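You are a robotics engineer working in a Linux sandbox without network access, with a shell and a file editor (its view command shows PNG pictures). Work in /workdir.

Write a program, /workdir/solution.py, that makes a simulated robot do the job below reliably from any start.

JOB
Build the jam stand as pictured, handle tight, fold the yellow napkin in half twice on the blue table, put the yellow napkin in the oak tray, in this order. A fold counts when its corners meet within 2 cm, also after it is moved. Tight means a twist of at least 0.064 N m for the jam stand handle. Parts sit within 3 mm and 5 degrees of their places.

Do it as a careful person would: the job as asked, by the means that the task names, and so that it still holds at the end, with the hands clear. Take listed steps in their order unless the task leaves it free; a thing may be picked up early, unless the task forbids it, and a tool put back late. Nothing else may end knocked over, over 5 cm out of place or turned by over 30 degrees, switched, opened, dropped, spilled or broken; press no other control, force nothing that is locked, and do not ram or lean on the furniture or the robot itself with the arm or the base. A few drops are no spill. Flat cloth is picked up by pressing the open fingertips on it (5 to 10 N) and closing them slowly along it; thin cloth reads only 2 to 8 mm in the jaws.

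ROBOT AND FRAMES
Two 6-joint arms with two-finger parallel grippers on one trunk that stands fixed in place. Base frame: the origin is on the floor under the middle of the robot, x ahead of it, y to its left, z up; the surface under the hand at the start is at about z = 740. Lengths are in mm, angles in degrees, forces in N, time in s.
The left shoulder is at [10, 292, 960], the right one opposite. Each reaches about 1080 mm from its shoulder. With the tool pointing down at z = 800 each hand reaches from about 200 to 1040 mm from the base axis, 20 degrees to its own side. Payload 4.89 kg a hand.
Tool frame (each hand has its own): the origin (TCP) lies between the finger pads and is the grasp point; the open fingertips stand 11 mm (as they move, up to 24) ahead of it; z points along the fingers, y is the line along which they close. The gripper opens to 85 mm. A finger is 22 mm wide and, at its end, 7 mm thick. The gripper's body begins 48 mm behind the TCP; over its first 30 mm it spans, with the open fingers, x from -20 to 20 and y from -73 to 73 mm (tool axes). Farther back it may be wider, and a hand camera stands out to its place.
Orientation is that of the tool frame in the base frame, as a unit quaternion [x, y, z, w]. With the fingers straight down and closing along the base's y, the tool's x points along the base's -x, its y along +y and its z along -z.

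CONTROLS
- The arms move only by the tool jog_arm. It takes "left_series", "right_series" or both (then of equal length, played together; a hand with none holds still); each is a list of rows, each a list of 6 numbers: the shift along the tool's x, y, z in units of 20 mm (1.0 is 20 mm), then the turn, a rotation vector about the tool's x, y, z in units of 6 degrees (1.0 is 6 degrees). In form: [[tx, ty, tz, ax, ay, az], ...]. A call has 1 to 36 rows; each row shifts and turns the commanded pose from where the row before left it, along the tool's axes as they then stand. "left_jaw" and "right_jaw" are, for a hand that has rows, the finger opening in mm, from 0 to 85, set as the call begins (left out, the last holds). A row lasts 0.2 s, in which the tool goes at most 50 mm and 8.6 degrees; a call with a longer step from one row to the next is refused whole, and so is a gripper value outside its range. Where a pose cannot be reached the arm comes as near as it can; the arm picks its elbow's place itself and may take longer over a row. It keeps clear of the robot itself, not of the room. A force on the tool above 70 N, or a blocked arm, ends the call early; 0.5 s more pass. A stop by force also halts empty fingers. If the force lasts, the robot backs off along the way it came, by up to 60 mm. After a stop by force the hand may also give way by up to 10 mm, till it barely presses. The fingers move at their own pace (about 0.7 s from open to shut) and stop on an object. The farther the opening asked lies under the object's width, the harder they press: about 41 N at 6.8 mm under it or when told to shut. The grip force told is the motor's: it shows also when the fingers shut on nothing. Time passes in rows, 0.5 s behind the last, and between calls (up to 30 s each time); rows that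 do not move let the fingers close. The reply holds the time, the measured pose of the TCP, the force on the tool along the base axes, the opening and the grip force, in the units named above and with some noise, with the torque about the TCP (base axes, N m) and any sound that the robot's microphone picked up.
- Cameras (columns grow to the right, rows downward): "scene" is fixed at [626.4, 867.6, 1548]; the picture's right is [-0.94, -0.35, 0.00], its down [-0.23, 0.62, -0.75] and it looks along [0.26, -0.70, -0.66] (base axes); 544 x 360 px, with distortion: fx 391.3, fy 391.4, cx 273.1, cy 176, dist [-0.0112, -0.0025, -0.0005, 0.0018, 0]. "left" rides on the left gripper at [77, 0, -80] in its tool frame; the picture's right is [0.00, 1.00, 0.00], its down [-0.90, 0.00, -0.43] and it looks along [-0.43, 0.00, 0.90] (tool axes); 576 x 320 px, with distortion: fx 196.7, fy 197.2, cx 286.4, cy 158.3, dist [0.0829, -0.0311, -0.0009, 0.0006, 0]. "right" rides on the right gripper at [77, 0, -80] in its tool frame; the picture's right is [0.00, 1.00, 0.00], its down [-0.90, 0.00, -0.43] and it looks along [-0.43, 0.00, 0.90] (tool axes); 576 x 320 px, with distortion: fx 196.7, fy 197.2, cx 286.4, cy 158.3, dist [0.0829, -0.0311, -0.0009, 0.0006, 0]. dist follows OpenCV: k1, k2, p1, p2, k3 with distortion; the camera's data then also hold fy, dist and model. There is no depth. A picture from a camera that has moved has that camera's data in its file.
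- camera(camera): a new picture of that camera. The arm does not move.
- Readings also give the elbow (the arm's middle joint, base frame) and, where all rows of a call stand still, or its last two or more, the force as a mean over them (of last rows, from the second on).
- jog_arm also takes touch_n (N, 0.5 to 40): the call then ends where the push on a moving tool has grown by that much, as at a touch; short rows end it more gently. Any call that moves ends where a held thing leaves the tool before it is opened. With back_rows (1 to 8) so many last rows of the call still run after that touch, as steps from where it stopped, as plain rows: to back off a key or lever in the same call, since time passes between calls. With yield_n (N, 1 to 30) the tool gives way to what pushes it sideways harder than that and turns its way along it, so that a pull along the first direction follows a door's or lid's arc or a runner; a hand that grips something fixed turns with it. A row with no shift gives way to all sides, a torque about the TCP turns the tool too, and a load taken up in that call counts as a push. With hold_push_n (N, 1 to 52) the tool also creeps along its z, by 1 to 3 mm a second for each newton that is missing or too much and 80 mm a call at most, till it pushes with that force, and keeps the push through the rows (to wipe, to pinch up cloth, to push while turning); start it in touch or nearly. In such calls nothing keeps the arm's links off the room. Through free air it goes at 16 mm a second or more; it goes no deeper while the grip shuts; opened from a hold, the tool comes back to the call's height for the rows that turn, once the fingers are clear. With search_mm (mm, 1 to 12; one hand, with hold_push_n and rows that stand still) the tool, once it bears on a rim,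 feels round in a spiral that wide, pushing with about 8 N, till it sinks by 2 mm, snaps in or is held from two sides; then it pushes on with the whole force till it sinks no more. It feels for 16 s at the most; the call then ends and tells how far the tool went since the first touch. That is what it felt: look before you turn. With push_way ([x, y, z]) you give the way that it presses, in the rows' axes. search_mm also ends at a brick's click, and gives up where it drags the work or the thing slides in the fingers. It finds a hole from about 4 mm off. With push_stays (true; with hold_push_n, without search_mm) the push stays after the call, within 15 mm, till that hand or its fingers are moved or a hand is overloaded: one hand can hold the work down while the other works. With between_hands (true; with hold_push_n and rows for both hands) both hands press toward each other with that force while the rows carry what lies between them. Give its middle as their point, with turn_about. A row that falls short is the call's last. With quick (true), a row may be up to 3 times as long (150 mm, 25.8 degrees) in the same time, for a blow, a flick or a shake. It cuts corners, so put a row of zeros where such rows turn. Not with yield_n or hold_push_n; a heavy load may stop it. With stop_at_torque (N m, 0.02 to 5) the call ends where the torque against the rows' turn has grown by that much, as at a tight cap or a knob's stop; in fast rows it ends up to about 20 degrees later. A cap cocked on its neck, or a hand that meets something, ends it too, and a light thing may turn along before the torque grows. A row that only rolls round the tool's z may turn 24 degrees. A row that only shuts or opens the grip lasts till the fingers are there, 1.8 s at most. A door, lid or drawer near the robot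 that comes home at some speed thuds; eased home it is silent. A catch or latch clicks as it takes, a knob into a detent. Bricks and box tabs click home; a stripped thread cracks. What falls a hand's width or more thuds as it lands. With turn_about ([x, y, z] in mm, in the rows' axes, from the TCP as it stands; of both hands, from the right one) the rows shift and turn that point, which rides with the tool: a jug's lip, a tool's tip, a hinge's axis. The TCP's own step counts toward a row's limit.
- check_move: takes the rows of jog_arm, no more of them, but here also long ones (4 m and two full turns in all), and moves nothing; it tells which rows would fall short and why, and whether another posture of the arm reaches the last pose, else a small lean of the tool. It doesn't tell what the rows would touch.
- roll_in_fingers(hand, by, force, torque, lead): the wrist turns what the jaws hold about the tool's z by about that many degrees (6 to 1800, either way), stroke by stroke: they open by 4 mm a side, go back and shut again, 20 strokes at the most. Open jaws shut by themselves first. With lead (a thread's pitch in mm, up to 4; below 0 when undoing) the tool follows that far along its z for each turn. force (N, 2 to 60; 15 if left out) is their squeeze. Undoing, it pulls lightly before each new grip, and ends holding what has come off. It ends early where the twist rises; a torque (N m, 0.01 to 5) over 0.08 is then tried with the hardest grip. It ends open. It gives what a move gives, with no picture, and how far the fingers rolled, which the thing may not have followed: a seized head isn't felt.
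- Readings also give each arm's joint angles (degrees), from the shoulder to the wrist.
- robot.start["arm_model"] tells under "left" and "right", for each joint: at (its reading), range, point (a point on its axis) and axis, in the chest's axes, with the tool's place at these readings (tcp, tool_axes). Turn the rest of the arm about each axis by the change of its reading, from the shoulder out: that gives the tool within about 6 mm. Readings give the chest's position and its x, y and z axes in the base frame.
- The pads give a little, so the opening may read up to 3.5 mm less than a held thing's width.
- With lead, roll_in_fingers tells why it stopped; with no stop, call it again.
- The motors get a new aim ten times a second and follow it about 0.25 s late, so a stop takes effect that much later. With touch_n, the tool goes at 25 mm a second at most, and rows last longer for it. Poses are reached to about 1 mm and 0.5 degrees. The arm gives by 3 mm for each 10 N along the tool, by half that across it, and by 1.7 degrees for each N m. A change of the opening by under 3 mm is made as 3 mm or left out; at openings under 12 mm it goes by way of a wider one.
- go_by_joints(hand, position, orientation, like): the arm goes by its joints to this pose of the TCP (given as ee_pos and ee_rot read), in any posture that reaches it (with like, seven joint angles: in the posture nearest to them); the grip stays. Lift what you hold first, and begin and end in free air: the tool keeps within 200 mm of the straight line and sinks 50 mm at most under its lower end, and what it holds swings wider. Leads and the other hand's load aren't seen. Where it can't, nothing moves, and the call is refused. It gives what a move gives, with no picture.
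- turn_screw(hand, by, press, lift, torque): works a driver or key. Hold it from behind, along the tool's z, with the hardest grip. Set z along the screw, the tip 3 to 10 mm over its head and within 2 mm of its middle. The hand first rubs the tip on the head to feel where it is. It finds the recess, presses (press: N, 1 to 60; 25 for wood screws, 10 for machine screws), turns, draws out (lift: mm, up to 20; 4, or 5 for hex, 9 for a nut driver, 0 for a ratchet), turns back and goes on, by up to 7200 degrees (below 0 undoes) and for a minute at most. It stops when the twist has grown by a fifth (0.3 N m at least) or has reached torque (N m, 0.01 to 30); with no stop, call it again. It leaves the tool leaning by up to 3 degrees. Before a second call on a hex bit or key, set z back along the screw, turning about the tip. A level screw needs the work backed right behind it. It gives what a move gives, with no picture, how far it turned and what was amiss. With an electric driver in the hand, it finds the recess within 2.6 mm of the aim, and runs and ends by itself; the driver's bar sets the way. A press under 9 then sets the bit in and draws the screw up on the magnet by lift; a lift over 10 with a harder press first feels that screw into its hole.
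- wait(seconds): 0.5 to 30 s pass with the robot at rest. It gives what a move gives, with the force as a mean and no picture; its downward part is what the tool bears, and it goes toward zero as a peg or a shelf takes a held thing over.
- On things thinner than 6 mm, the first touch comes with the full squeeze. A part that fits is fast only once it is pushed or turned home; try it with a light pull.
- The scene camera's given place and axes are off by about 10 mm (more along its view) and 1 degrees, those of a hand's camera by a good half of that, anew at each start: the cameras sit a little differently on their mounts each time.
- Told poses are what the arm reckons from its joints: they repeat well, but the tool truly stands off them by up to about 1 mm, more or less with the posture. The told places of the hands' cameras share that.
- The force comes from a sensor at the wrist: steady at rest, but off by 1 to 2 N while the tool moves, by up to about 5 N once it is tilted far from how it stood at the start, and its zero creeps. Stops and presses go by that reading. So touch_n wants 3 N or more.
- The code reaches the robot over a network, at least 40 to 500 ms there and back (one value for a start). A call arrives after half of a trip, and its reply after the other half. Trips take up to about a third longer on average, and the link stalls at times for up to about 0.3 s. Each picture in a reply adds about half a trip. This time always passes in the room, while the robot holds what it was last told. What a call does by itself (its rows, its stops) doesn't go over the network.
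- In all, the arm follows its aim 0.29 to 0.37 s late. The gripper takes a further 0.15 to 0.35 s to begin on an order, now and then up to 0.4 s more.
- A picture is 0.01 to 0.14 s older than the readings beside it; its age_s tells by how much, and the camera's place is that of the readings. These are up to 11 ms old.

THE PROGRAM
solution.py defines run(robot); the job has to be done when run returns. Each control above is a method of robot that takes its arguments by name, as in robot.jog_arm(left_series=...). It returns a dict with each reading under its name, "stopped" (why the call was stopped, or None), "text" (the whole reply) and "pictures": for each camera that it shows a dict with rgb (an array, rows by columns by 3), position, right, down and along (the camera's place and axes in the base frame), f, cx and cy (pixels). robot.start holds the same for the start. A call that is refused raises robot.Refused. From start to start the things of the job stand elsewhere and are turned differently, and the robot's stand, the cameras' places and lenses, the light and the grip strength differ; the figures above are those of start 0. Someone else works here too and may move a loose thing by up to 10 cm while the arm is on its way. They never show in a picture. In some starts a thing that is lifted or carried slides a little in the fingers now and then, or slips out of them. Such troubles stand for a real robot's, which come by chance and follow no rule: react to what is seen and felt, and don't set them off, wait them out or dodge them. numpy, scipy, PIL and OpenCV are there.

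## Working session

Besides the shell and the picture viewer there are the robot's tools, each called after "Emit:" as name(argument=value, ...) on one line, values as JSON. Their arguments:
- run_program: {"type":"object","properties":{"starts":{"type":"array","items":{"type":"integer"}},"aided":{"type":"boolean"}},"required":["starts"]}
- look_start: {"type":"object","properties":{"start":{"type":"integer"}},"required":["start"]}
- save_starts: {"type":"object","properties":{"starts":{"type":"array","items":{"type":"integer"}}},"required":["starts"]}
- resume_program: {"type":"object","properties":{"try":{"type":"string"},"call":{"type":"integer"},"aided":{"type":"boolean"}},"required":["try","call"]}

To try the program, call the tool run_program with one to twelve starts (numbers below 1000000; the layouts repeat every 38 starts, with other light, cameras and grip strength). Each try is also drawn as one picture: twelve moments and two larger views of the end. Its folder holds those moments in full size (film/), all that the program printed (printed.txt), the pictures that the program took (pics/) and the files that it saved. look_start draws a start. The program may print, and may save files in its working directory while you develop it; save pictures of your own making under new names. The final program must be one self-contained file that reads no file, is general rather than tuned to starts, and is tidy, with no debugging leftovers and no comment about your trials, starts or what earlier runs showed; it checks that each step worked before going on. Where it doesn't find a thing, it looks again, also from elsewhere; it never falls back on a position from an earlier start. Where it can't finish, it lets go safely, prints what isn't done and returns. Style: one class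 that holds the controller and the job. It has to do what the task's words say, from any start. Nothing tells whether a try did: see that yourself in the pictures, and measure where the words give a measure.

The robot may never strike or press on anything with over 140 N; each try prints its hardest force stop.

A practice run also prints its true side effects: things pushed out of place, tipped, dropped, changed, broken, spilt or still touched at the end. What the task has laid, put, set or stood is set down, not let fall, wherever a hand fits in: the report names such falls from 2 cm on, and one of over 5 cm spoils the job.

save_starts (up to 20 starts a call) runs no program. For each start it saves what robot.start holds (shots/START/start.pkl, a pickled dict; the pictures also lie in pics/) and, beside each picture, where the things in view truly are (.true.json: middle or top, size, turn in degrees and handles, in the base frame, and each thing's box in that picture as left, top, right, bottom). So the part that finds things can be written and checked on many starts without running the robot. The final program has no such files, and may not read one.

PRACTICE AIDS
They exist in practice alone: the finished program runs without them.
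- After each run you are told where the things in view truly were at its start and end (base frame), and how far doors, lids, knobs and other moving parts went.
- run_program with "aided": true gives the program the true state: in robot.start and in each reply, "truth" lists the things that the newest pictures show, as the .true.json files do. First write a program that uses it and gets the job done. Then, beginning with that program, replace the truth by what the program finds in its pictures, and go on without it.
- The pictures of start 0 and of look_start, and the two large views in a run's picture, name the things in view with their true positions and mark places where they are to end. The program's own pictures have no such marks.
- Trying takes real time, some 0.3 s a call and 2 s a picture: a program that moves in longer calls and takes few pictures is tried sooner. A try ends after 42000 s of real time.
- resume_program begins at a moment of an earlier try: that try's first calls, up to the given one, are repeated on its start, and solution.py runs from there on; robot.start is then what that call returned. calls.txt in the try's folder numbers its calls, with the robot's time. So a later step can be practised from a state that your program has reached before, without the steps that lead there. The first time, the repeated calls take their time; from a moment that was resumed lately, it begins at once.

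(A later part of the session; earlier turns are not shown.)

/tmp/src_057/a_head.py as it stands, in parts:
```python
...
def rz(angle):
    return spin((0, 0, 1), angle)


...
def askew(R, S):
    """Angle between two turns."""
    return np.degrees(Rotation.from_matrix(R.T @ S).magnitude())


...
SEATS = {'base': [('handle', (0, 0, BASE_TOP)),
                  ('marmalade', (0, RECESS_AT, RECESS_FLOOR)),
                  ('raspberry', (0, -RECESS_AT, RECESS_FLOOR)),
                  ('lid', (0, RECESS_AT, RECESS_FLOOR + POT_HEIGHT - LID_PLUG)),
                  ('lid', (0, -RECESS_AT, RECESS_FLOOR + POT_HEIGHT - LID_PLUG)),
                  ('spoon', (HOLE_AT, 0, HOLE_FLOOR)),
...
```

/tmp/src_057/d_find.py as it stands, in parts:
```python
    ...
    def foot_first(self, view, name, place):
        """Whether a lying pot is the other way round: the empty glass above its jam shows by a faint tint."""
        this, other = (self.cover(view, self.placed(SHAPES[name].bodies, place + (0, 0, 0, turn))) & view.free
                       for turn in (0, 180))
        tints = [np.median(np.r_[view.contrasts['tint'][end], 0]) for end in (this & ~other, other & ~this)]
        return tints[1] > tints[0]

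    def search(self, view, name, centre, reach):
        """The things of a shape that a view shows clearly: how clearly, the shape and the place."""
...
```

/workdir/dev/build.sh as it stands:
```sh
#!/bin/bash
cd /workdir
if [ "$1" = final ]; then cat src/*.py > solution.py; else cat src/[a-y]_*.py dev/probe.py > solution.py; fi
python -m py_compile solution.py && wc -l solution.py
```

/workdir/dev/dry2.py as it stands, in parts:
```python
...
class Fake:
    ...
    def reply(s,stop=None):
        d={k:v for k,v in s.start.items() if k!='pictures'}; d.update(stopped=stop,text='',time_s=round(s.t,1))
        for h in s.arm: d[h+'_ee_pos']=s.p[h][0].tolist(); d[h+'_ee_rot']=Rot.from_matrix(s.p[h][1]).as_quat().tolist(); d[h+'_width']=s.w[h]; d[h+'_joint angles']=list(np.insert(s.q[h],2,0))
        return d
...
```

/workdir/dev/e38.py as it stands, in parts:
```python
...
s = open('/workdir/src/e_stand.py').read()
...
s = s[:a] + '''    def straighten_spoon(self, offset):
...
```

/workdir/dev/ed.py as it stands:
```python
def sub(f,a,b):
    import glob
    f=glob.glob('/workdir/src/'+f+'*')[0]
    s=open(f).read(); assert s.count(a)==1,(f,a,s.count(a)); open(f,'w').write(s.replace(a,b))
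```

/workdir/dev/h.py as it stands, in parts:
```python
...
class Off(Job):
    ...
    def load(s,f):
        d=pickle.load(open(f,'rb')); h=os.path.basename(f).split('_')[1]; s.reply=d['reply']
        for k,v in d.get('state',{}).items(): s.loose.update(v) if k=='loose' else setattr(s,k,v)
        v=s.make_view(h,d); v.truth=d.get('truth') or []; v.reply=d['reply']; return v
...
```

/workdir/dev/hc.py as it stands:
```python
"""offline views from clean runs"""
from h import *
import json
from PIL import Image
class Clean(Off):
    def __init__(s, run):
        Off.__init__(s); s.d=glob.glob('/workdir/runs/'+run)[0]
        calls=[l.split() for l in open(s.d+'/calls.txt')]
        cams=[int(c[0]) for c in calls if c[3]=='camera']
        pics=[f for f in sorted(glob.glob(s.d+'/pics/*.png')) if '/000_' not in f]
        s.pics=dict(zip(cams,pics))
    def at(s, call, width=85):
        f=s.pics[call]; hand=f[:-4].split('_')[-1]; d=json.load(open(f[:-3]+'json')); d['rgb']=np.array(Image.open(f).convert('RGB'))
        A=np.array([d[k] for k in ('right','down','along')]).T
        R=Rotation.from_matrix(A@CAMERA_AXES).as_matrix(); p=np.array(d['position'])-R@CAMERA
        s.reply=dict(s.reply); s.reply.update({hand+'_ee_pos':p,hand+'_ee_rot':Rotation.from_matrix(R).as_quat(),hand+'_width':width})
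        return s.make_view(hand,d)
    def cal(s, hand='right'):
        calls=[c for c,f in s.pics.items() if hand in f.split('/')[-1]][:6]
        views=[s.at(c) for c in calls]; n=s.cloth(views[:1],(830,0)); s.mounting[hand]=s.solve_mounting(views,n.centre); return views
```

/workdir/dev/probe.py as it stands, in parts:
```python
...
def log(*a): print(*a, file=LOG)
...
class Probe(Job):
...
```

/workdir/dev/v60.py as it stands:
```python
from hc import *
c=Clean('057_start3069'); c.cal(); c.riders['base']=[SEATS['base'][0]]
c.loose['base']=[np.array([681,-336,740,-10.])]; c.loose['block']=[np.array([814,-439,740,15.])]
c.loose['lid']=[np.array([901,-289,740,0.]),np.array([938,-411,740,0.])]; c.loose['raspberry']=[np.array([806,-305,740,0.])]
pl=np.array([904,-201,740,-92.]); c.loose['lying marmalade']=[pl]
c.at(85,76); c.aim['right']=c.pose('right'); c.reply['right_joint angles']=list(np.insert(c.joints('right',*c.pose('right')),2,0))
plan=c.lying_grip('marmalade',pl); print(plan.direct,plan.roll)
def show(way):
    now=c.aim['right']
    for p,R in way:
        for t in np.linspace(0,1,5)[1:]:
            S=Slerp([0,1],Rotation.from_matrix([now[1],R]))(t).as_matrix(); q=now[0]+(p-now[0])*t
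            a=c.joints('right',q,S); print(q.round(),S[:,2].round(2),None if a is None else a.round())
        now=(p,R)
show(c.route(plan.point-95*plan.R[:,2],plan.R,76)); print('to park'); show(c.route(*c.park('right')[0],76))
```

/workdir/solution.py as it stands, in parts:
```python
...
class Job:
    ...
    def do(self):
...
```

View /tmp/lp.png

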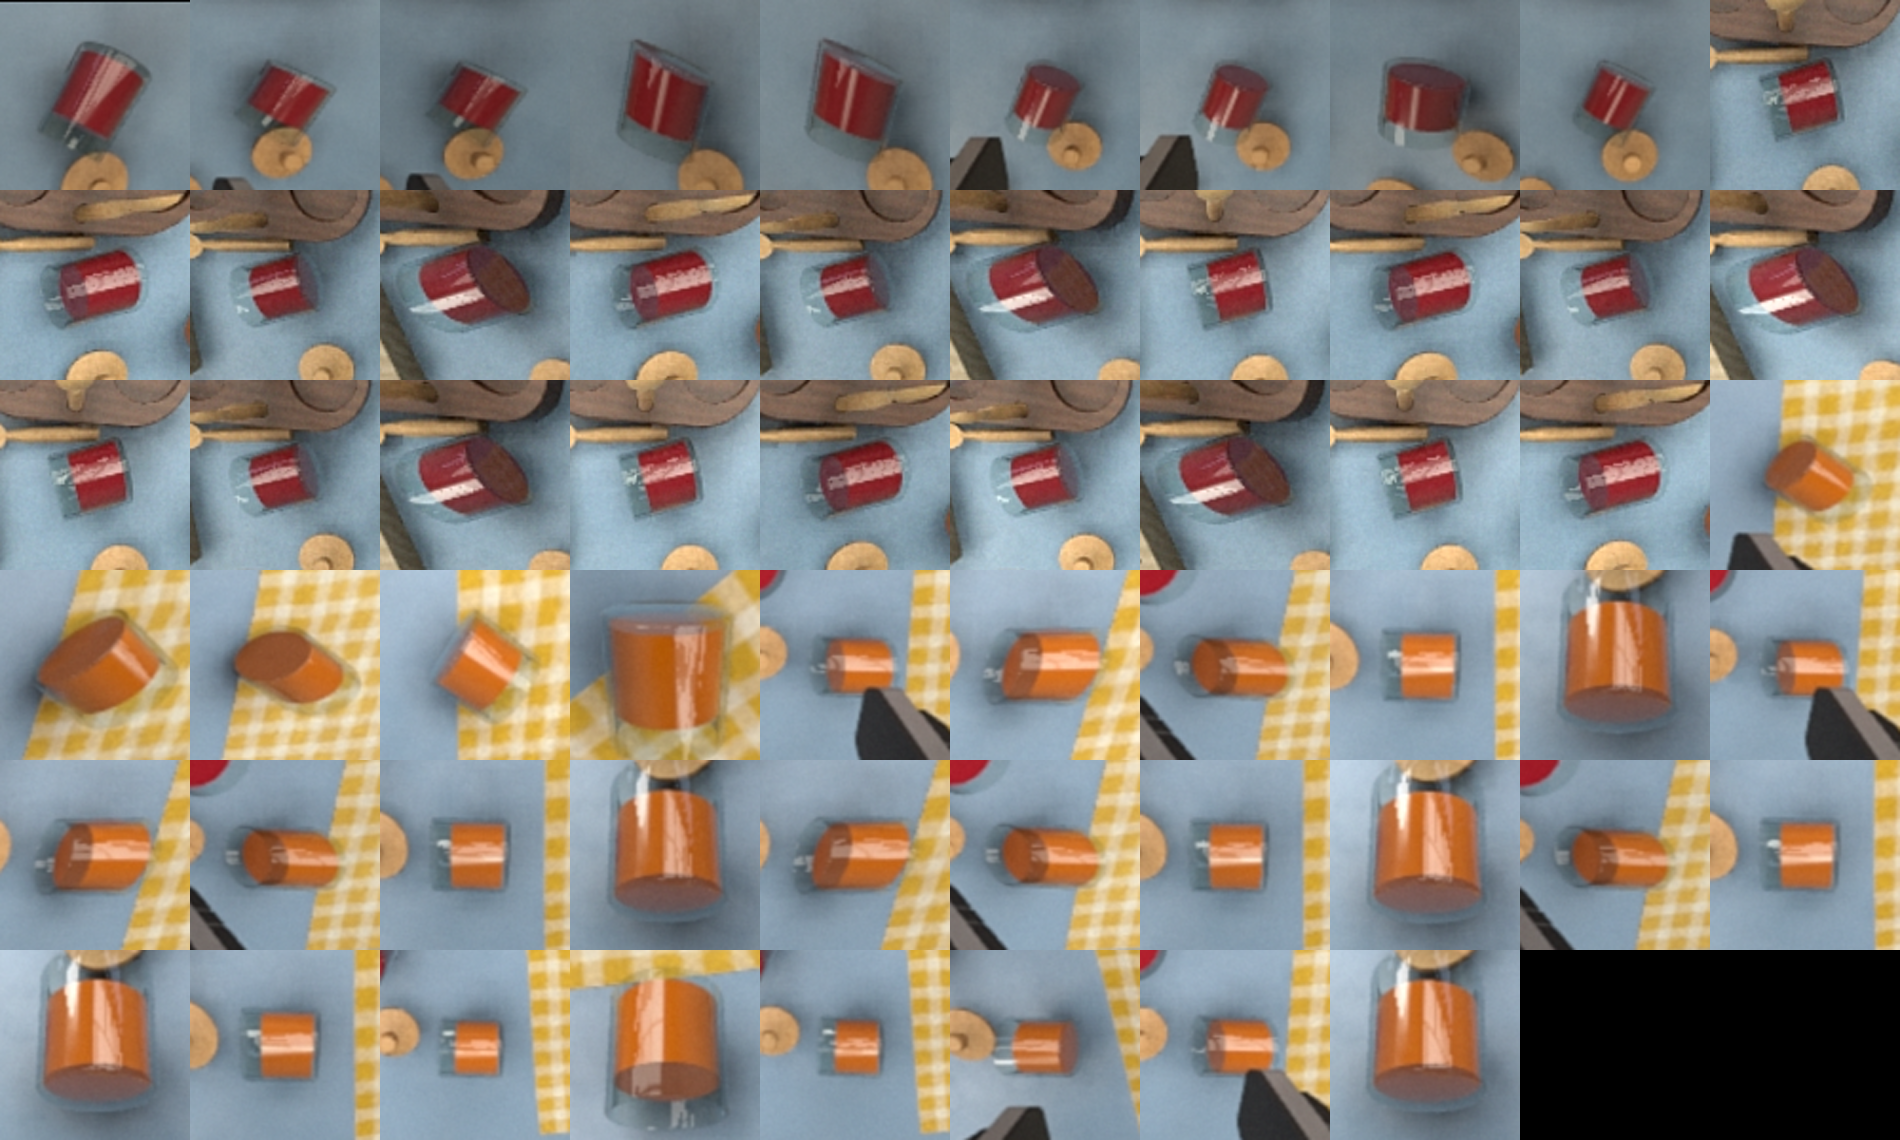

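```bash
cd /workdir/dev; cat > e66.py <<'E'
from ed import sub
sub('d_', '''        """Whether a lying pot is the other way round: the empty glass above its jam shows by a faint tint."""
''', '''        """Whether a lying pot is the other way round: the empty glass above its jam shows by fine lines and glints."""
''')
sub('d_', '''        tints = [np.median(np.r_[view.contrasts['tint'][end], 0]) for end in (this & ~other, other & ~this)]
        return tints[1] > tints[0]
''', '''        fine, coarse = (cv2.GaussianBlur(np.log(view.rgb[..., 1] + 8), (0, 0), blur) for blur in (0.7, 1.6))
        mouth, foot = (abs(fine - coarse)[end].sum() / (end.sum() + 1) for end in (this & ~other, other & ~this))
        return foot > mouth
''')
sub('c_', "if last is not None and abs(last[5] - roll) > 140:", "if last is not None and (abs(last[5] - roll) > 140 or askew(S, R) > 150):")
E
python e66.py; python v60.py | head -18
cat > v66.py <<'E'
from h import *
j=Off(); data=pickle.load(open('/tmp/lp.pkl','rb')); ok=0
for tag,name,v,p,t in data:
    v=SimpleNamespace(**v); p=p.copy()
    if (t-p[:2])@rz(p[3])[:2,0]<0: p[3]+=180
    ok+=(not j.foot_first(v,name,p)) and j.foot_first(v,name,p+(0,0,0,180))
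print(ok,len(data))
from hc import *
c=Clean('057_start3069'); c.cal(); c.riders['base']=[SEATS['base'][0]]
for k in sorted(c.pics):
    if 44<k<130:
        v=c.at(k); print(k,[(round(s,2),p.round()) for s,_,p in c.search(v,'base',(720,-330),200)][:1])
E
python v66.py
```

```text
True 0
[ 888. -120.  833.] [ 0.17 -0.71 -0.68] [ 23.  79.  15.  84. 136. -55.]
[ 888. -120.  833.] [ 0.17 -0.71 -0.68] [ 23.  79.  15.  84. 136. -55.]
[ 888. -120.  833.] [ 0.17 -0.71 -0.68] [ 23.  79.  15.  84. 136. -55.]
[ 888. -120.  833.] [ 0.17 -0.71 -0.68] [ 23.  79.  15.  84. 136. -55.]
[ 889. -140.  833.] [-0.02 -0.61 -0.79] None
[ 891. -160.  833.] [-0.13 -0.42 -0.9 ] None
[ 893. -181.  834.] [-0.13 -0.19 -0.97] [10. 74. 15. 80. 99. 11.]
[ 894. -201.  834.] [-0.02  0.03 -1.  ] [  5.  61.  42. 102.  88.  30.]
[ 896. -221.  834.] [-0.09  0.21 -0.97] [ 1. 62. 39. 96. 78. 41.]
[ 898. -242.  835.] [-0.11  0.4  -0.91] [-3. 62. 40. 94. 67. 52.]
[ 899. -262.  835.] [-0.07  0.57 -0.82] [-8. 61. 46. 97. 56. 63.]
[ 901. -282.  835.] [ 0.02  0.71 -0.71] [-12.  59.  54. 104.  46.  77.]
[ 901. -282.  835.] [ 0.02  0.71 -0.71] [-12.  59.  54. 104.  46.  77.]
[ 901. -282.  835.] [ 0.02  0.71 -0.71] [-12.  59.  54. 104.  46.  77.]
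[ 901. -282.  835.] [ 0.02  0.71 -0.71] [-12.  59.  54. 104.  46.  77.]
[ 901. -282.  835.] [ 0.02  0.71 -0.71] [-12.  59.  54. 104.  46.  77.]
to park
58 58
47 [(np.float64(0.88), array([ 682., -336.,  740.,  -10.]))]
49 [(np.float64(0.8), array([ 681., -335.,  740.,  -10.]))]
58 [(np.float64(0.89), array([ 682., -336.,  740.,  -10.]))]
60 []
62 [(np.float64(0.86), array([ 681., -335.,  740.,  -10.]))]
64 []
66 []
77 [(np.float64(0.89), array([ 682., -336.,  740.,  -10.]))]
79 []
81 [(np.float64(0.85), array([ 681., -336.,  740.,  -10.]))]
83 []
85 []
91 [(np.float64(0.88), array([ 681., -336.,  740.,  -10.]))]
93 []
95 [(np.float64(0.85), array([ 681., -336.,  740.,  -10.]))]
97 []
99 []
105 []
107 [(np.float64(0.86), array([ 681., -336.,  740.,  -10.]))]
109 []
111 []
117 [(np.float64(0.83), array([ 665., -431.,  740.,   -4.]))]
119 []
121 []
127 []
129 [(np.float64(0.84), array([ 661., -430.,  740.,   -0.]))]
```

```bash
cd /workdir/dev; cat res.sh res54.py mk53.py; cat probe.py | head -80
```

```text
#!/bin/bash
for d in $(ls -d runs/$1_start* | sort -t t -k3 -n); do echo "== ${d#*start} $(grep VAR $d/log.txt) w: $(grep pinch $d/log.txt | sed 's/.* w \([0-9.]*\) .*/\1/' | tr '\n' ' ')"; grep -E "^RES" $d/log.txt | grep -vE "RES (${2:-fold1|press|laid2|shut}) " | tr -s ' ' | sed 's/\[ /[/g' | cut -c5-90;  grep -E "reach|blocked|stopped" $d/log.txt | sed 's/ F \[.*w [0-9.]* [0-9.]*//' | cut -c1-170 | head -2; done

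import base64
ST = pickle.loads(base64.b64decode('gASVhQ8AAAAAAAB9lCiMCG1vdW50aW5nlH2UKIwEbGVmdJSMFm51bXB5Ll9jb3JlLm11bHRpYXJyYXmUjAxfcmVjb25zdHJ1Y3SUk5SMBW51bXB5lIwHbmRhcnJheZSTlEsAhZRDAWKUh5RSlChLAUsGhZRoB4wFZHR5cGWUk5SMAmY4lImIh5RSlChLA4wBPJROTk5K/////0r/////SwB0lGKJQzAAAAAAAAAAAAAAAAAAAAAAAAAAAAAAAAAAAAAAAAAAAAAAAAAAAAAAAAAAAAAAAACUdJRijAVyaWdodJRoBmgJSwCFlGgLh5RSlChLAUsGhZRoE4lDMLN9sDRxAAfAz9IQ656qDsCwoWYMkWQMQAtb3RUZ8uI/kx7DIHg/5T+XIkg3aD3Kv5R0lGJ1jARibHVllH2UjAVyaWdodJRoBmgJSwCFlGgLh5RSlChLAUsDhZRoEIwCZjSUiYiHlFKUKEsDaBROTk5K/////0r/////SwB0lGKJQwzixWq+qJAavijVm0CUdJRic4wEYmFzZZRoBmgJSwCFlGgLh5RSlChLAUsEhZRoE4lDIHOsFyMbZIVA4TbTpDxFc8DHEQIAACCHQAAFPBtYdAfAlHSUYowFYmxvY2uUaAZoCUsAhZRoC4eUUpQoSwFLBIWUaBOJQyC1BFYXT8OIQGDEMgbe2HvAef0JAAAgh0AANPVmsY/Rv5R0lGKMAVKUaAZoCUsAhZRoC4eUUpQoSwFLA0sDhpRoE4lDSPqhCXBnt+a/KvdoOK+J5r/DsCU8iBhqvyZmILSqiea/AiQ/U3W35j9UgLNEDNpfv0d0NNDzvW0/hz/N4ZpLTD8+4Xtl8f/vv5R0lGKMBXN0YXJ0lH2UKIwHc3RvcHBlZJROjAR0ZXh0lFiNAgAAdGltZV9zOiAwLjAKbGVmdF9lZV9wb3M6IFs1NTQuNywgODIuNCwgMTA2Ni4wXQpsZWZ0X2VlX3JvdDogWzAuMCwgMS4wLCAwLjAsIDAuMF0KbGVmdF9mb3JjZTogWzAuMCwgMC4wLCAwLjBdCmxlZnRfdG9ycXVlOiBbMC4wLCAwLjAsIDAuMF0KbGVmdF93aWR0aDogODUuMgpsZWZ0X2dyaXBwZXJfZm9yY2U6IDAuMApsZWZ0X2pvaW50IGFuZ2xlczogWzIxLjQsIDEzLjIsIDAuMCwgODYuNCwgOTkuNywgOTAuMCwgMjEuNF0KbGVmdF9lbGJvdzogWzE0OC4xLCAzNzguMSwgMTM3NC4wXQpyaWdodF9lZV9wb3M6IFs1ODguMiwgLTM5NC41LCAxMDgwLjBdCnJpZ2h0X2VlX3JvdDogWzAuMCwgMS4wLCAtMC4wMDEsIC0wLjAwMV0KcmlnaHRfZm9yY2U6IFswLjAsIDAuMCwgMC4wXQpyaWdodF90b3JxdWU6IFswLjAsIDAuMCwgMC4wXQpyaWdodF93aWR0aDogODUuMgpyaWdodF9ncmlwcGVyX2ZvcmNlOiAwLjEKcmlnaHRfam9pbnQgYW5nbGVzOiBbLTExLjksIDMuNCwgMC4wLCA5NS43LCA5OS4xLCA5MC4xLCAtMTEuOV0KcmlnaHRfZWxib3c6IFs4Ni4yLCAtNDE4LjAsIDEzODMuOV0KY2hlc3QgcG9zaXRpb246IFstMC4xLCAwLjEsIDk2MC4xXQpjaGVzdCBheGVzOiBbWzEuMCwgMC4wLCAwLjBdLCBbMC4wLCAxLjAsIDAuMF0sIFswLjAsIDAuMCwgMS4wXV2UjAZ0aW1lX3OURwAAAAAAAAAAjAtsZWZ0X2VlX3Bvc5RdlChHQIFVmZmZmZpHQFSZmZmZmZpHQJCoAAAAAABljAtsZWZ0X2VlX3JvdJRdlChHAAAAAAAAAABHP/AAAAAAAABHAAAAAAAAAABHAAAAAAAAAABljApsZWZ0X2ZvcmNllF2UKEcAAAAAAAAAAEcAAAAAAAAAAEcAAAAAAAAAAGWMC2xlZnRfdG9ycXVllF2UKEcAAAAAAAAAAEcAAAAAAAAAAEcAAAAAAAAAAGWMCmxlZnRfd2lkdGiUR0BVTMzMzMzNjBJsZWZ0X2dyaXBwZXJfZm9yY2WURwAAAAAAAAAAjBFsZWZ0X2pvaW50IGFuZ2xlc5RdlChHQDVmZmZmZmZHQCpmZmZmZmZHAAAAAAAAAABHQFWZmZmZmZpHQFjszMzMzM1HQFaAAAAAAABHQDVmZmZmZmZljApsZWZ0X2VsYm93lF2UKEdAYoMzMzMzM0dAd6GZmZmZmkdAlXgAAAAAAGWMDHJpZ2h0X2VlX3Bvc5RdlChHQIJhmZmZmZpHwHioAAAAAABHQJ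DgAAAAAABljAxyaWdodF9lZV9yb3SUXZQoRwAAAAAAAAAARz/wAAAAAAAAR79QYk3S8an8R79QYk3S8an8ZYwLcmlnaHRfZm9yY2WUXZQoRwAAAAAAAAAARwAAAAAAAAAARwAAAAAAAAAAZYwMcmlnaHRfdG9ycXVllF2UKEcAAAAAAAAAAEcAAAAAAAAAAEcAAAAAAAAAAGWMC3JpZ2h0X3dpZHRolEdAVUzMzMzMzYwTcmlnaHRfZ3JpcHBlcl9mb3JjZZRHP7mZmZmZmZqMEnJpZ2h0X2pvaW50IGFuZ2xlc5RdlChHwCfMzMzMzM1HQAszMzMzMzNHAAAAAAAAAABHQFfszMzMzM1HQFjGZmZmZmZHQFaGZmZmZmZHwCfMzMzMzM1ljAtyaWdodF9lbGJvd5RdlChHQFWMzMzMzM1HwHogAAAAAABHQJWfmZmZmZpljA5jaGVzdCBwb3NpdGlvbpRdlChHv7mZmZmZmZpHP7mZmZmZmZpHQI4AzMzMzM1ljApjaGVzdCBheGVzlF2UKF2UKEc/8AAAAAAAAEcAAAAAAAAAAEcAAAAAAAAAAGVdlChHAAAAAAAAAABHP/AAAAAAAABHAAAAAAAAAABlXZQoRwAAAAAAAAAARwAAAAAAAAAARz/wAAAAAAAAZWWMCWFybV9tb2RlbJR9lCiMBGxlZnSUfZQojAJhdJRdlChHQDVeuFHrhR9HQCpmZmZmZmZHAAAAAAAAAABHQFWcKPXCj1xHQFjpmZmZmZpHQFZ+FHrhR65HQDVmZmZmZmZljAVyYW5nZZRdlChdlChHwGVAAAAAAABHQGVAAAAAAABlXZQoR8BXwAAAAAAAR0BcAAAAAAAAZV2UKEcAAAAAAAAAAEcAAAAAAAAAAGVdlChHQAAAAAAAAABHQGSAAAAAAABlXZQoR8BQgAAAAAAAR0BxEAAAAAAAZV2UKEfAZUAAAAAAAEdAZUAAAAAAAGVdlChHwGXgAAAAAABHQGXgAAAAAABlZYwFcG9pbnSUXZQoXZQoR0BOAAAAAAAAR0B6QAAAAAAARwAAAAAAAAAAZV2UKEdAI2ZmZmZmZkdAcjgAAAAAAEcAAAAAAAAAAGVdlChHQCNmZmZmZmZHQHI4AAAAAABHAAAAAAAAAABlXZQoR0BieZmZmZmaR0B3oZmZmZmaR0B53MzMzMzNZV2UKEdAf7szMzMzM0dAbamZmZmZmkdAdcGZmZmZmmVdlChHQHzWZmZmZmZHQF3AAAAAAABHQHXBmZmZmZplXZQoR0CBVMzMzMzNR0BUoAAAAAAAR0BvBmZmZmZmZWWMBGF4aXOUXZQoXZQoRwAAAAAAAAAARwAAAAAAAAAAR7/wAAAAAAAAZV2UKEc/11JUYKpkw0c/7cxj8UEgXEcAAAAAAAAAAGVdlChHAAAAAAAAAABHAAAAAAAAAABHAAAAAAAAAABlXZQoRz/XUlRgqmTDRz/tzGPxQSBcRwAAAAAAAAAAZV2UKEe/11JUYKpkw0e/7cxj8UEgXEcAAAAAAAAAAGVdlChHP+3MY/FBIFxHv9dSVGCqZMNHPzOpKjBVMmFlXZQoR78aNuLrHEMtRz9DqSowVTJhRz/wAAAAAAAAZWWMBnNsaWRlc5RdlCiJiYmJiYmJZYwDdGNwlF2UKEdAgVTMzMzMzUdAVJmZmZmZmkdAWoZmZmZmZmWMCXRvb2xfYXhlc5RdlChdlChHv/AAAAAAAABHv0BiTdLxqfxHvxo24uscQy1lXZQoR79AYk3S8an8Rz/wAAAAAAAAR79DqSowVTJhZV2UKEc/Gjbi6xxDLUe/Q6kqMFUyYUe/8AAAAAAAAGVldYwFcmlnaHSUfZQoaG5dlChHwCezMzMzMzNHQAsKPXCj1wpHAAAAAAAAAABHQFfuuFHrhR9HQFjD1wo9cKRHQFaHCj1wo9dHwCfHrhR64UhlaHBdlChdlChHwGVAAAAAAABHQGVAAAAAAABlXZQoR8BXwAAAAAAAR0BcAAAAAAAAZV2UKEcAAAAAAAAAAEcAAAAAAAAAAGVdlChHQAAAAAAAAABHQGSAAAAAAABlXZQoR8BQgAAAAAAAR0BxEAAAAAAAZV2UKEfAZUAAAAAAAEdAZUAAAAAAAGVdlChHwGXgAAAAAABHQGXgAAAAAABlZWh5XZQoXZQoR0BOAAAAAAAAR8B6QAAAAAAARwAAAAAAAAAAZV2UKEdAVhMzMzMzM0fAcc5mZmZmZkcAAAAAAAAAAGVdlChHQFYTMzMzMzNHwHHOZmZmZmZHAAAAAAAAAABlXZQoR0BVgAAAAAAAR8B6JMzMzMzNR0B6hMzMzMzNZV2UKEdAfQzMzMzMzUfAfxzMzMzMzUdAdqMzMzMzM2VdlChHQH6uZmZmZmZHwH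dYAAAAAABHQHajMzMzMzNlXZQoR0CCZMzMzMzNR8B4ozMzMzMzR0BwYZmZmZmaZWVogl2UKF2UKEcAAAAAAAAAAEcAAAAAAAAAAEc/8AAAAAAAAGVdlChHP8pKjBVMmF9HP+9RgqmTC+FHAAAAAAAAAABlXZQoRwAAAAAAAAAARwAAAAAAAAAARwAAAAAAAAAAZV2UKEc/ykqMFUyYX0c/71GCqZML4UcAAAAAAAAAAGVdlChHv8pKjBVMmF9Hv+9RgqmTC+FHAAAAAAAAAABlXZQoR7/vUYKpkwvhRz/KSowVTJhfRz9QYk3S8an8ZV2UKEe/VvAGjbi6x0e/XX2/SH/Lkke/8AAAAAAAAGVlaItdlCiJiYmJiYmJZWiNXZQoR0CCYzMzMzMzR8B4qAAAAAAAR0BeAAAAAAAAZWiPXZQoXZQoR7/wAAAAAAAAR79G8AaNuLrHRz9W8AaNuLrHZV2UKEe/RvAGjbi6x0c/8AAAAAAAAEe/XX2/SH/LkmVdlChHv1bwBo24usdHv119v0h/y5JHv/AAAAAAAABlZXV1dXUu'))
class Res(Probe):
    def fold_once(self): raise KeyboardInterrupt
    def calibrate(self, hand): pass
    def show(self):
        self.look('right')
        for t in self.truth:
            if t['name'] in ('jam pot lid', 'raspberry jam pot') and t['centre'][1] < -330: log('      TRUE', t['name'], t['centre'], t.get('foot_top_z'), t.get('tilt'), t['yaw'])
    def touch_down(self, *a):
        r = Probe.touch_down(self, *a)
        if self.held.name == 'lid': self.show()
        return r
    def check_lid(self, *a):
        self.show()
        try: Probe.check_lid(self, *a)
        finally: self.show()
class Shim:
    def __init__(s, r):
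        s.r = r; s.start = dict(ST['start']); s.start.update({k: v for k, v in r.start.items() if 'joint angles' not in k})
    def __getattr__(s, k): return getattr(s.r, k)
def run(robot):
    j = Res(Shim(robot)); j.reply = robot.start
    j.mounting, j.blue, j.tight = ST['mounting'], ST['blue'], True
    j.loose['base'], j.loose['block'] = [ST['base']], [ST['block']]
    j.riders['base'] = list(SEATS['base'][:4])
    offset = SEATS['base'][4][1]
    try:
        try:
            j.check_lid(offset, 90)
            j.last_set = 'lid', offset
            j.note_seated(j.look('right'), 'base', j.last_set)
        except j.Hitch: j.recover()
        j.do()
    except KeyboardInterrupt: print('stand done')
    except Exception: log('FAILED', traceback.format_exc()); print(traceback.format_exc()[-600:])
    log('END', j.reply['time_s'])
from hc import *
c=Clean('053_start3059'); c.cal()
v=c.at(95); base=c.search(v,'base',(700,-310),200); print(base)
c.riders['base']=list(SEATS['base'][:4])
base=c.search(v,'base',(700,-310),200)[0][2]; block=c.search(v,'block',(800,-440),200)[0][2]; print(base,block)
c.at(97,35); pR=c.pose('right'); print(pR)
st=dict(mounting=c.mounting, blue=c.blue, base=base, block=block, R=pR[1], start={k:v for k,v in c.robot.start.items() if k!='pictures'})
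pickle.dump(st,open('/workdir/dev/st53.pkl','wb'))
import base64
open('/workdir/dev/res53.py','w').write('''
import base64
ST = pickle.loads(base64.b64decode(%r))
class Res(Probe):
    def fold_once(self): raise KeyboardInterrupt
    def calibrate(self, hand): pass
    def show(self):
        self.look('right')
        for t in self.truth:
            if t['name'] in ('jam pot lid', 'raspberry jam pot') and t['centre'][1] < -330: log('      TRUE', t['name'], t['centre'], t.get('foot_top_z'), t.get('tilt'), t['yaw'])
    def touch_down(self, *a):
        r = Probe.touch_down(self, *a)
        if self.held.name == 'lid': self.show()
        return r
    def check_lid(self, *a):
        self.show()
        try: Probe.check_lid(self, *a)
        finally: self.show()
class Shim:
    def __init__(s, r):
        s.r = r; s.start = dict(ST['start']); s.start.update({k: v for k, v in r.start.items() if 'joint angles' not in k})
    def __getattr__(s, k): return getattr(s.r, k)
def run(robot):
    j = Res(Shim(robot)); j.reply = robot.start
    j.mounting, j.blue, j.tight = ST['mounting'], ST['blue'], True
    j.loose['base'], j.loose['block'] = [ST['base']], [ST['block']]
    j.riders['base'] = list(SEATS['base'][:4])
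    j.held = SimpleNamespace(name='lid', foot=np.array([0, 0, 39.]), axes=DOWN, width=17.6, source='lid', taken=(np.array([898.7, -193.5, 779]), ST['R']))
    offset = SEATS['base'][4][1]
    try:
        try:
            base = j.confirm('base'); j.show()
            j.seat(*j.holding_at(shifted(base, offset), base[3] + 90))
            j.release(); j.check_lid(offset, 90)
            j.last_set = 'lid', offset
            j.note_seated(j.look('right'), 'base', j.last_set)
        except j.Hitch: j.recover()
        j.do()
    except KeyboardInterrupt: print('stand done')
    except Exception: log('FAILED', traceback.format_exc()); print(traceback.format_exc()[-600:])
    log('END', j.reply['time_s'])
''' % base64.b64encode(pickle.dumps(st)).decode())


# ======== development probe ========
import pickle, traceback, sys, copy
np.set_printoptions(precision=1, suppress=True, linewidth=220)
LOG = open('log.txt', 'w', buffering=1)
def log(*a): print(*a, file=LOG)
NAMES = dict(base='jam stand base', block='spoon block', lid='jam pot lid', marmalade='marmalade pot', raspberry='raspberry jam pot', handle='jam stand handle', tray='napkin tray', spoon='jam spoon')
NAMES.update({'lying ' + k: v for k, v in NAMES.items()})
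def callers():
    f, out = sys._getframe(2), []
    while f:
        if f.f_code.co_name not in ('send', 'jog', 'move', 'go', 'stay', 'persist', 'do', 'run', 'build_stand', '<listcomp>', 'look') and isinstance(f.f_locals.get('self'), Job): out.append(f.f_code.co_name)
        f = f.f_back
    out = [x for i, x in enumerate(out) if i == 0 or x != out[i-1]]
    return '<'.join(out[:3])
class Probe(Job):
    n = 0; truth = []; calls = 0
    def send(self, control, hands, **a):
        self.calls += 1
        try: Job.send(self, control, hands, **a)
        except self.Hitch as e: self.calls -= 1; log('REFUSED', callers(), e); raise
        l = self.reply
        extra = [x for x in l['text'].split('\n') if not x.startswith(('left_', 'right_', 'chest', 'time_s', 'left joints', 'right joints', 'stopped'))]
        for h in hands:
            log(self.calls, h[0].upper(), l['time_s'], callers(), l[h+'_ee_pos'], 'F', l.get(h+'_mean force', l[h+'_force']), 'w', l[h+'_width'], l[h+'_gripper_force'], (l['stopped'] or '').replace('\n', ' ')[:110], extra or '')
    def move(self, ways, *a, **k):
        r = Job.move(self, ways, *a, **k)
        for h in ways:
            d = self.pose(h)[0] - ways[h][-1][0]
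            if not r and np.linalg.norm(d) > 4: log('   MISS', h, d)
        return r
    def stance(self, *a):
        r = Job.stance(self, *a); log('   STANCE', a, round(r[1], 1), round(askew(r[0], np.eye(3)), 1)); return r
    def look(self, hand):
        got = self.robot.camera(camera=hand); self.calls += 1; self.truth = got.get('truth') or []
        d = dict(got['pictures'][hand]); d['reply'] = {k: v for k, v in self.reply.items() if k != 'pictures'}; d['truth'] = self.truth
        view = self.make_view(hand, got['pictures'][hand])
        d['state'] = copy.deepcopy({k: getattr(self, k) for k in ('mounting', 'blue', 'loose', 'riders', 'held', 'table_edge')})
        pickle.dump(d, open('p%03d_%s_%s.pkl' % (self.calls, hand, callers().replace('<', '-')), 'wb'))
        log(self.calls, 'LOOK', hand, callers())
        for t in self.truth:
            if t['name'] == 'yellow napkin' and self.table_edge:
                c = np.array(t['own_corners']); log('   NAP spread %.0f' % max(np.linalg.norm(a-b) for a in c for b in c), 'AD %.0f BC %.0f' % (np.linalg.norm(c[0]-c[3]), np.linalg.norm(c[1]-c[2])), c.astype(int).tolist(), t['top_z'])
        return view
    def true(self, name, place):
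        T = [t for t in self.truth if t['name'] == NAMES[name]]
        if not T: return ''
        t = min(T, key=lambda t: apart(t.get('centre', t.get('top')), place))
        return 'off %s yaw %.1f z %s tilt %s' % (place[:2] - t.get('centre', t.get('top'))[:2], wrap(place[3] - t['yaw'] - 90, 90 if name == 'tray' else 180), t.get('foot_top_z'), t.get('tilt'))
    def refine(self, view, name, guess, **o):
        r = Job.refine(self, view, name, guess, **o)
        if sys._getframe(1).f_code.co_name != 'search' and 'survey' not in callers().split('<')[0]: log('   FIT', name, r[0], 'moved', r[0] - guess, 'sight %.2f match %.2f' % r[1:], self.true(name, r[0]))
        return r
    def survey(self, **a):
        v = Job.survey(self, **a)
        for n, ps in self.loose.items():
            for p in ps: log('   AT', n, p, self.true(n, p))
        return v
    def cloth(self, *a, **k):
        r = Job.cloth(self, *a, **k); log('   CLOTH', r and (r.centre, round(r.yaw, 1), r.size, r.whole)); return r
    def solve_mounting(self, *a):
        r = Job.solve_mounting(self, *a); log('   MOUNT', r); return r
    def touch_down(self, *a, **k):
        r = Job.touch_down(self, *a, **k); log('   TOUCH %.1f' % r); return r
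    def note_seated(self, view, carrier, seat):
        Job.note_seated(self, view, carrier, seat); log('   SITS', carrier, seat, seat in self.riders[carrier])
    def find_tray(self):
        r = Job.find_tray(self); log('   TRAY', r, self.true('tray', r)); return r
    def lying_grip(self, name, place):
        r = Job.lying_grip(self, name, place); log('   PLAN', name, place, r.direct, r.roll, round(r.cost)); return r
    def recover(self):
        log('HITCH', repr(sys.exc_info()[1])); Job.recover(self)
def run(robot):
    j = Probe(robot)
    try: j.do()
    except Exception: log('FAILED', traceback.format_exc()); print(traceback.format_exc()[-600:])
    log('END', j.reply['time_s'])
```

```bash
cd /workdir/dev; cat > mk66.py <<'E'
from hc import *
c=Clean('057_start3069'); c.cal()
st=dict(mounting=c.mounting, blue=c.blue, start={k:v for k,v in c.robot.start.items() if k!='pictures'})
import base64
open('/workdir/dev/res66.py','w').write('''
import base64
ST = pickle.loads(base64.b64decode(%r))
class Res(Probe):
    def calibrate(self, hand): pass
    def fit_part(self, name, offset):
        if name == 'raspberry': raise KeyboardInterrupt
        Probe.fit_part(self, name, offset)
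class Shim:
    def __init__(s, r):
        s.r = r; s.start = dict(ST['start']); s.start.update({k: v for k, v in r.start.items() if 'joint angles' not in k})
    def __getattr__(s, k): return getattr(s.r, k)
def run(robot):
    j = Res(Shim(robot)); j.reply = robot.start
    j.mounting, j.blue, j.tight = ST['mounting'], ST['blue'], True
    j.riders['base'] = list(SEATS['base'][:1])
    try: j.do()
    except KeyboardInterrupt: print('marmalade seated')
    except Exception: log('FAILED', traceback.format_exc()); print(traceback.format_exc()[-600:])
    log('END', j.reply['time_s'])
''' % base64.b64encode(pickle.dumps(st)).decode())
E
python mk66.py; cd ..; dev/build.sh; cat dev/res66.py >> solution.py; python -m py_compile solution.py
```

```text
1472 solution.py
```

Emit:
resume_program(try="057_start3069", call=56, aided=true)

```text
start 3069: the program ran to its end; ended at 576 s after 129 calls; force stops 0; side effects: none; picture: runs/058_start3069/film.png
truly, at the start (base frame, mm): jam stand base middle [681.0, -335.0, 755.0], turned -99.0 degrees; marmalade pot middle [822.0, -193.0, 770.0], turned -104.0 degrees; jam pot lid middle [901.0, -289.0, 754.0], turned -106.0 degrees; raspberry jam pot middle [806.0, -305.0, 770.0], turned -93.0 degrees; jam pot lid middle [938.0, -411.0, 754.0], turned -113.0 degrees; jam spoon middle [788.0, -445.0, 804.0], turned -75.0 degrees; jam spoon middle [839.0, -432.0, 804.0], turned -75.0 degrees; jam stand handle middle [1039.0, -230.0, 751.0], turned 161.0 degrees; yellow napkin middle [835.0, 25.0, 741.0], its own corners [[637.0, 177.0, 741.0], [679.0, -172.0, 741.0], [1034.0, -129.0, 741.0], [991.0, 221.0, 741.0]], 99% lying open; blue table top [960.0, 20.0, 740.0], turned -90.0 degrees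; napkin tray top [879.0, 435.0, 745.0], turned -81.0 degrees; spoon block middle [814.0, -439.0, 751.0], turned -75.0 degrees
truly, at the end (base frame, mm): jam stand base middle [681.0, -335.0, 755.0], turned -100.0 degrees; marmalade pot middle [690.0, -282.0, 783.0], turned 89.0 degrees; jam pot lid middle [893.0, -309.0, 754.0], turned -31.0 degrees; raspberry jam pot middle [806.0, -305.0, 770.0], turned -93.0 degrees; jam pot lid middle [938.0, -411.0, 754.0], turned -113.0 degrees; jam spoon middle [788.0, -445.0, 804.0], turned -75.0 degrees; jam spoon middle [839.0, -432.0, 804.0], turned -75.0 degrees; jam stand handle middle [681.0, -335.0, 820.0], turned -34.0 degrees; yellow napkin middle [835.0, 25.0, 741.0], its own corners [[637.0, 177.0, 741.0], [679.0, -172.0, 741.0], [1034.0, -129.0, 741.0], [991.0, 221.0, 741.0]], 99% lying open; blue table top [960.0, 20.0, 740.0], turned -90.0 degrees; napkin tray top [879.0, 435.0, 745.0], turned -81.0 degrees; spoon block middle [814.0, -439.0, 751.0], turned -75.0 degrees; oak tray middle [879.0, 435.0, 757.0], turned -81.0 degrees
marmalade seated
```

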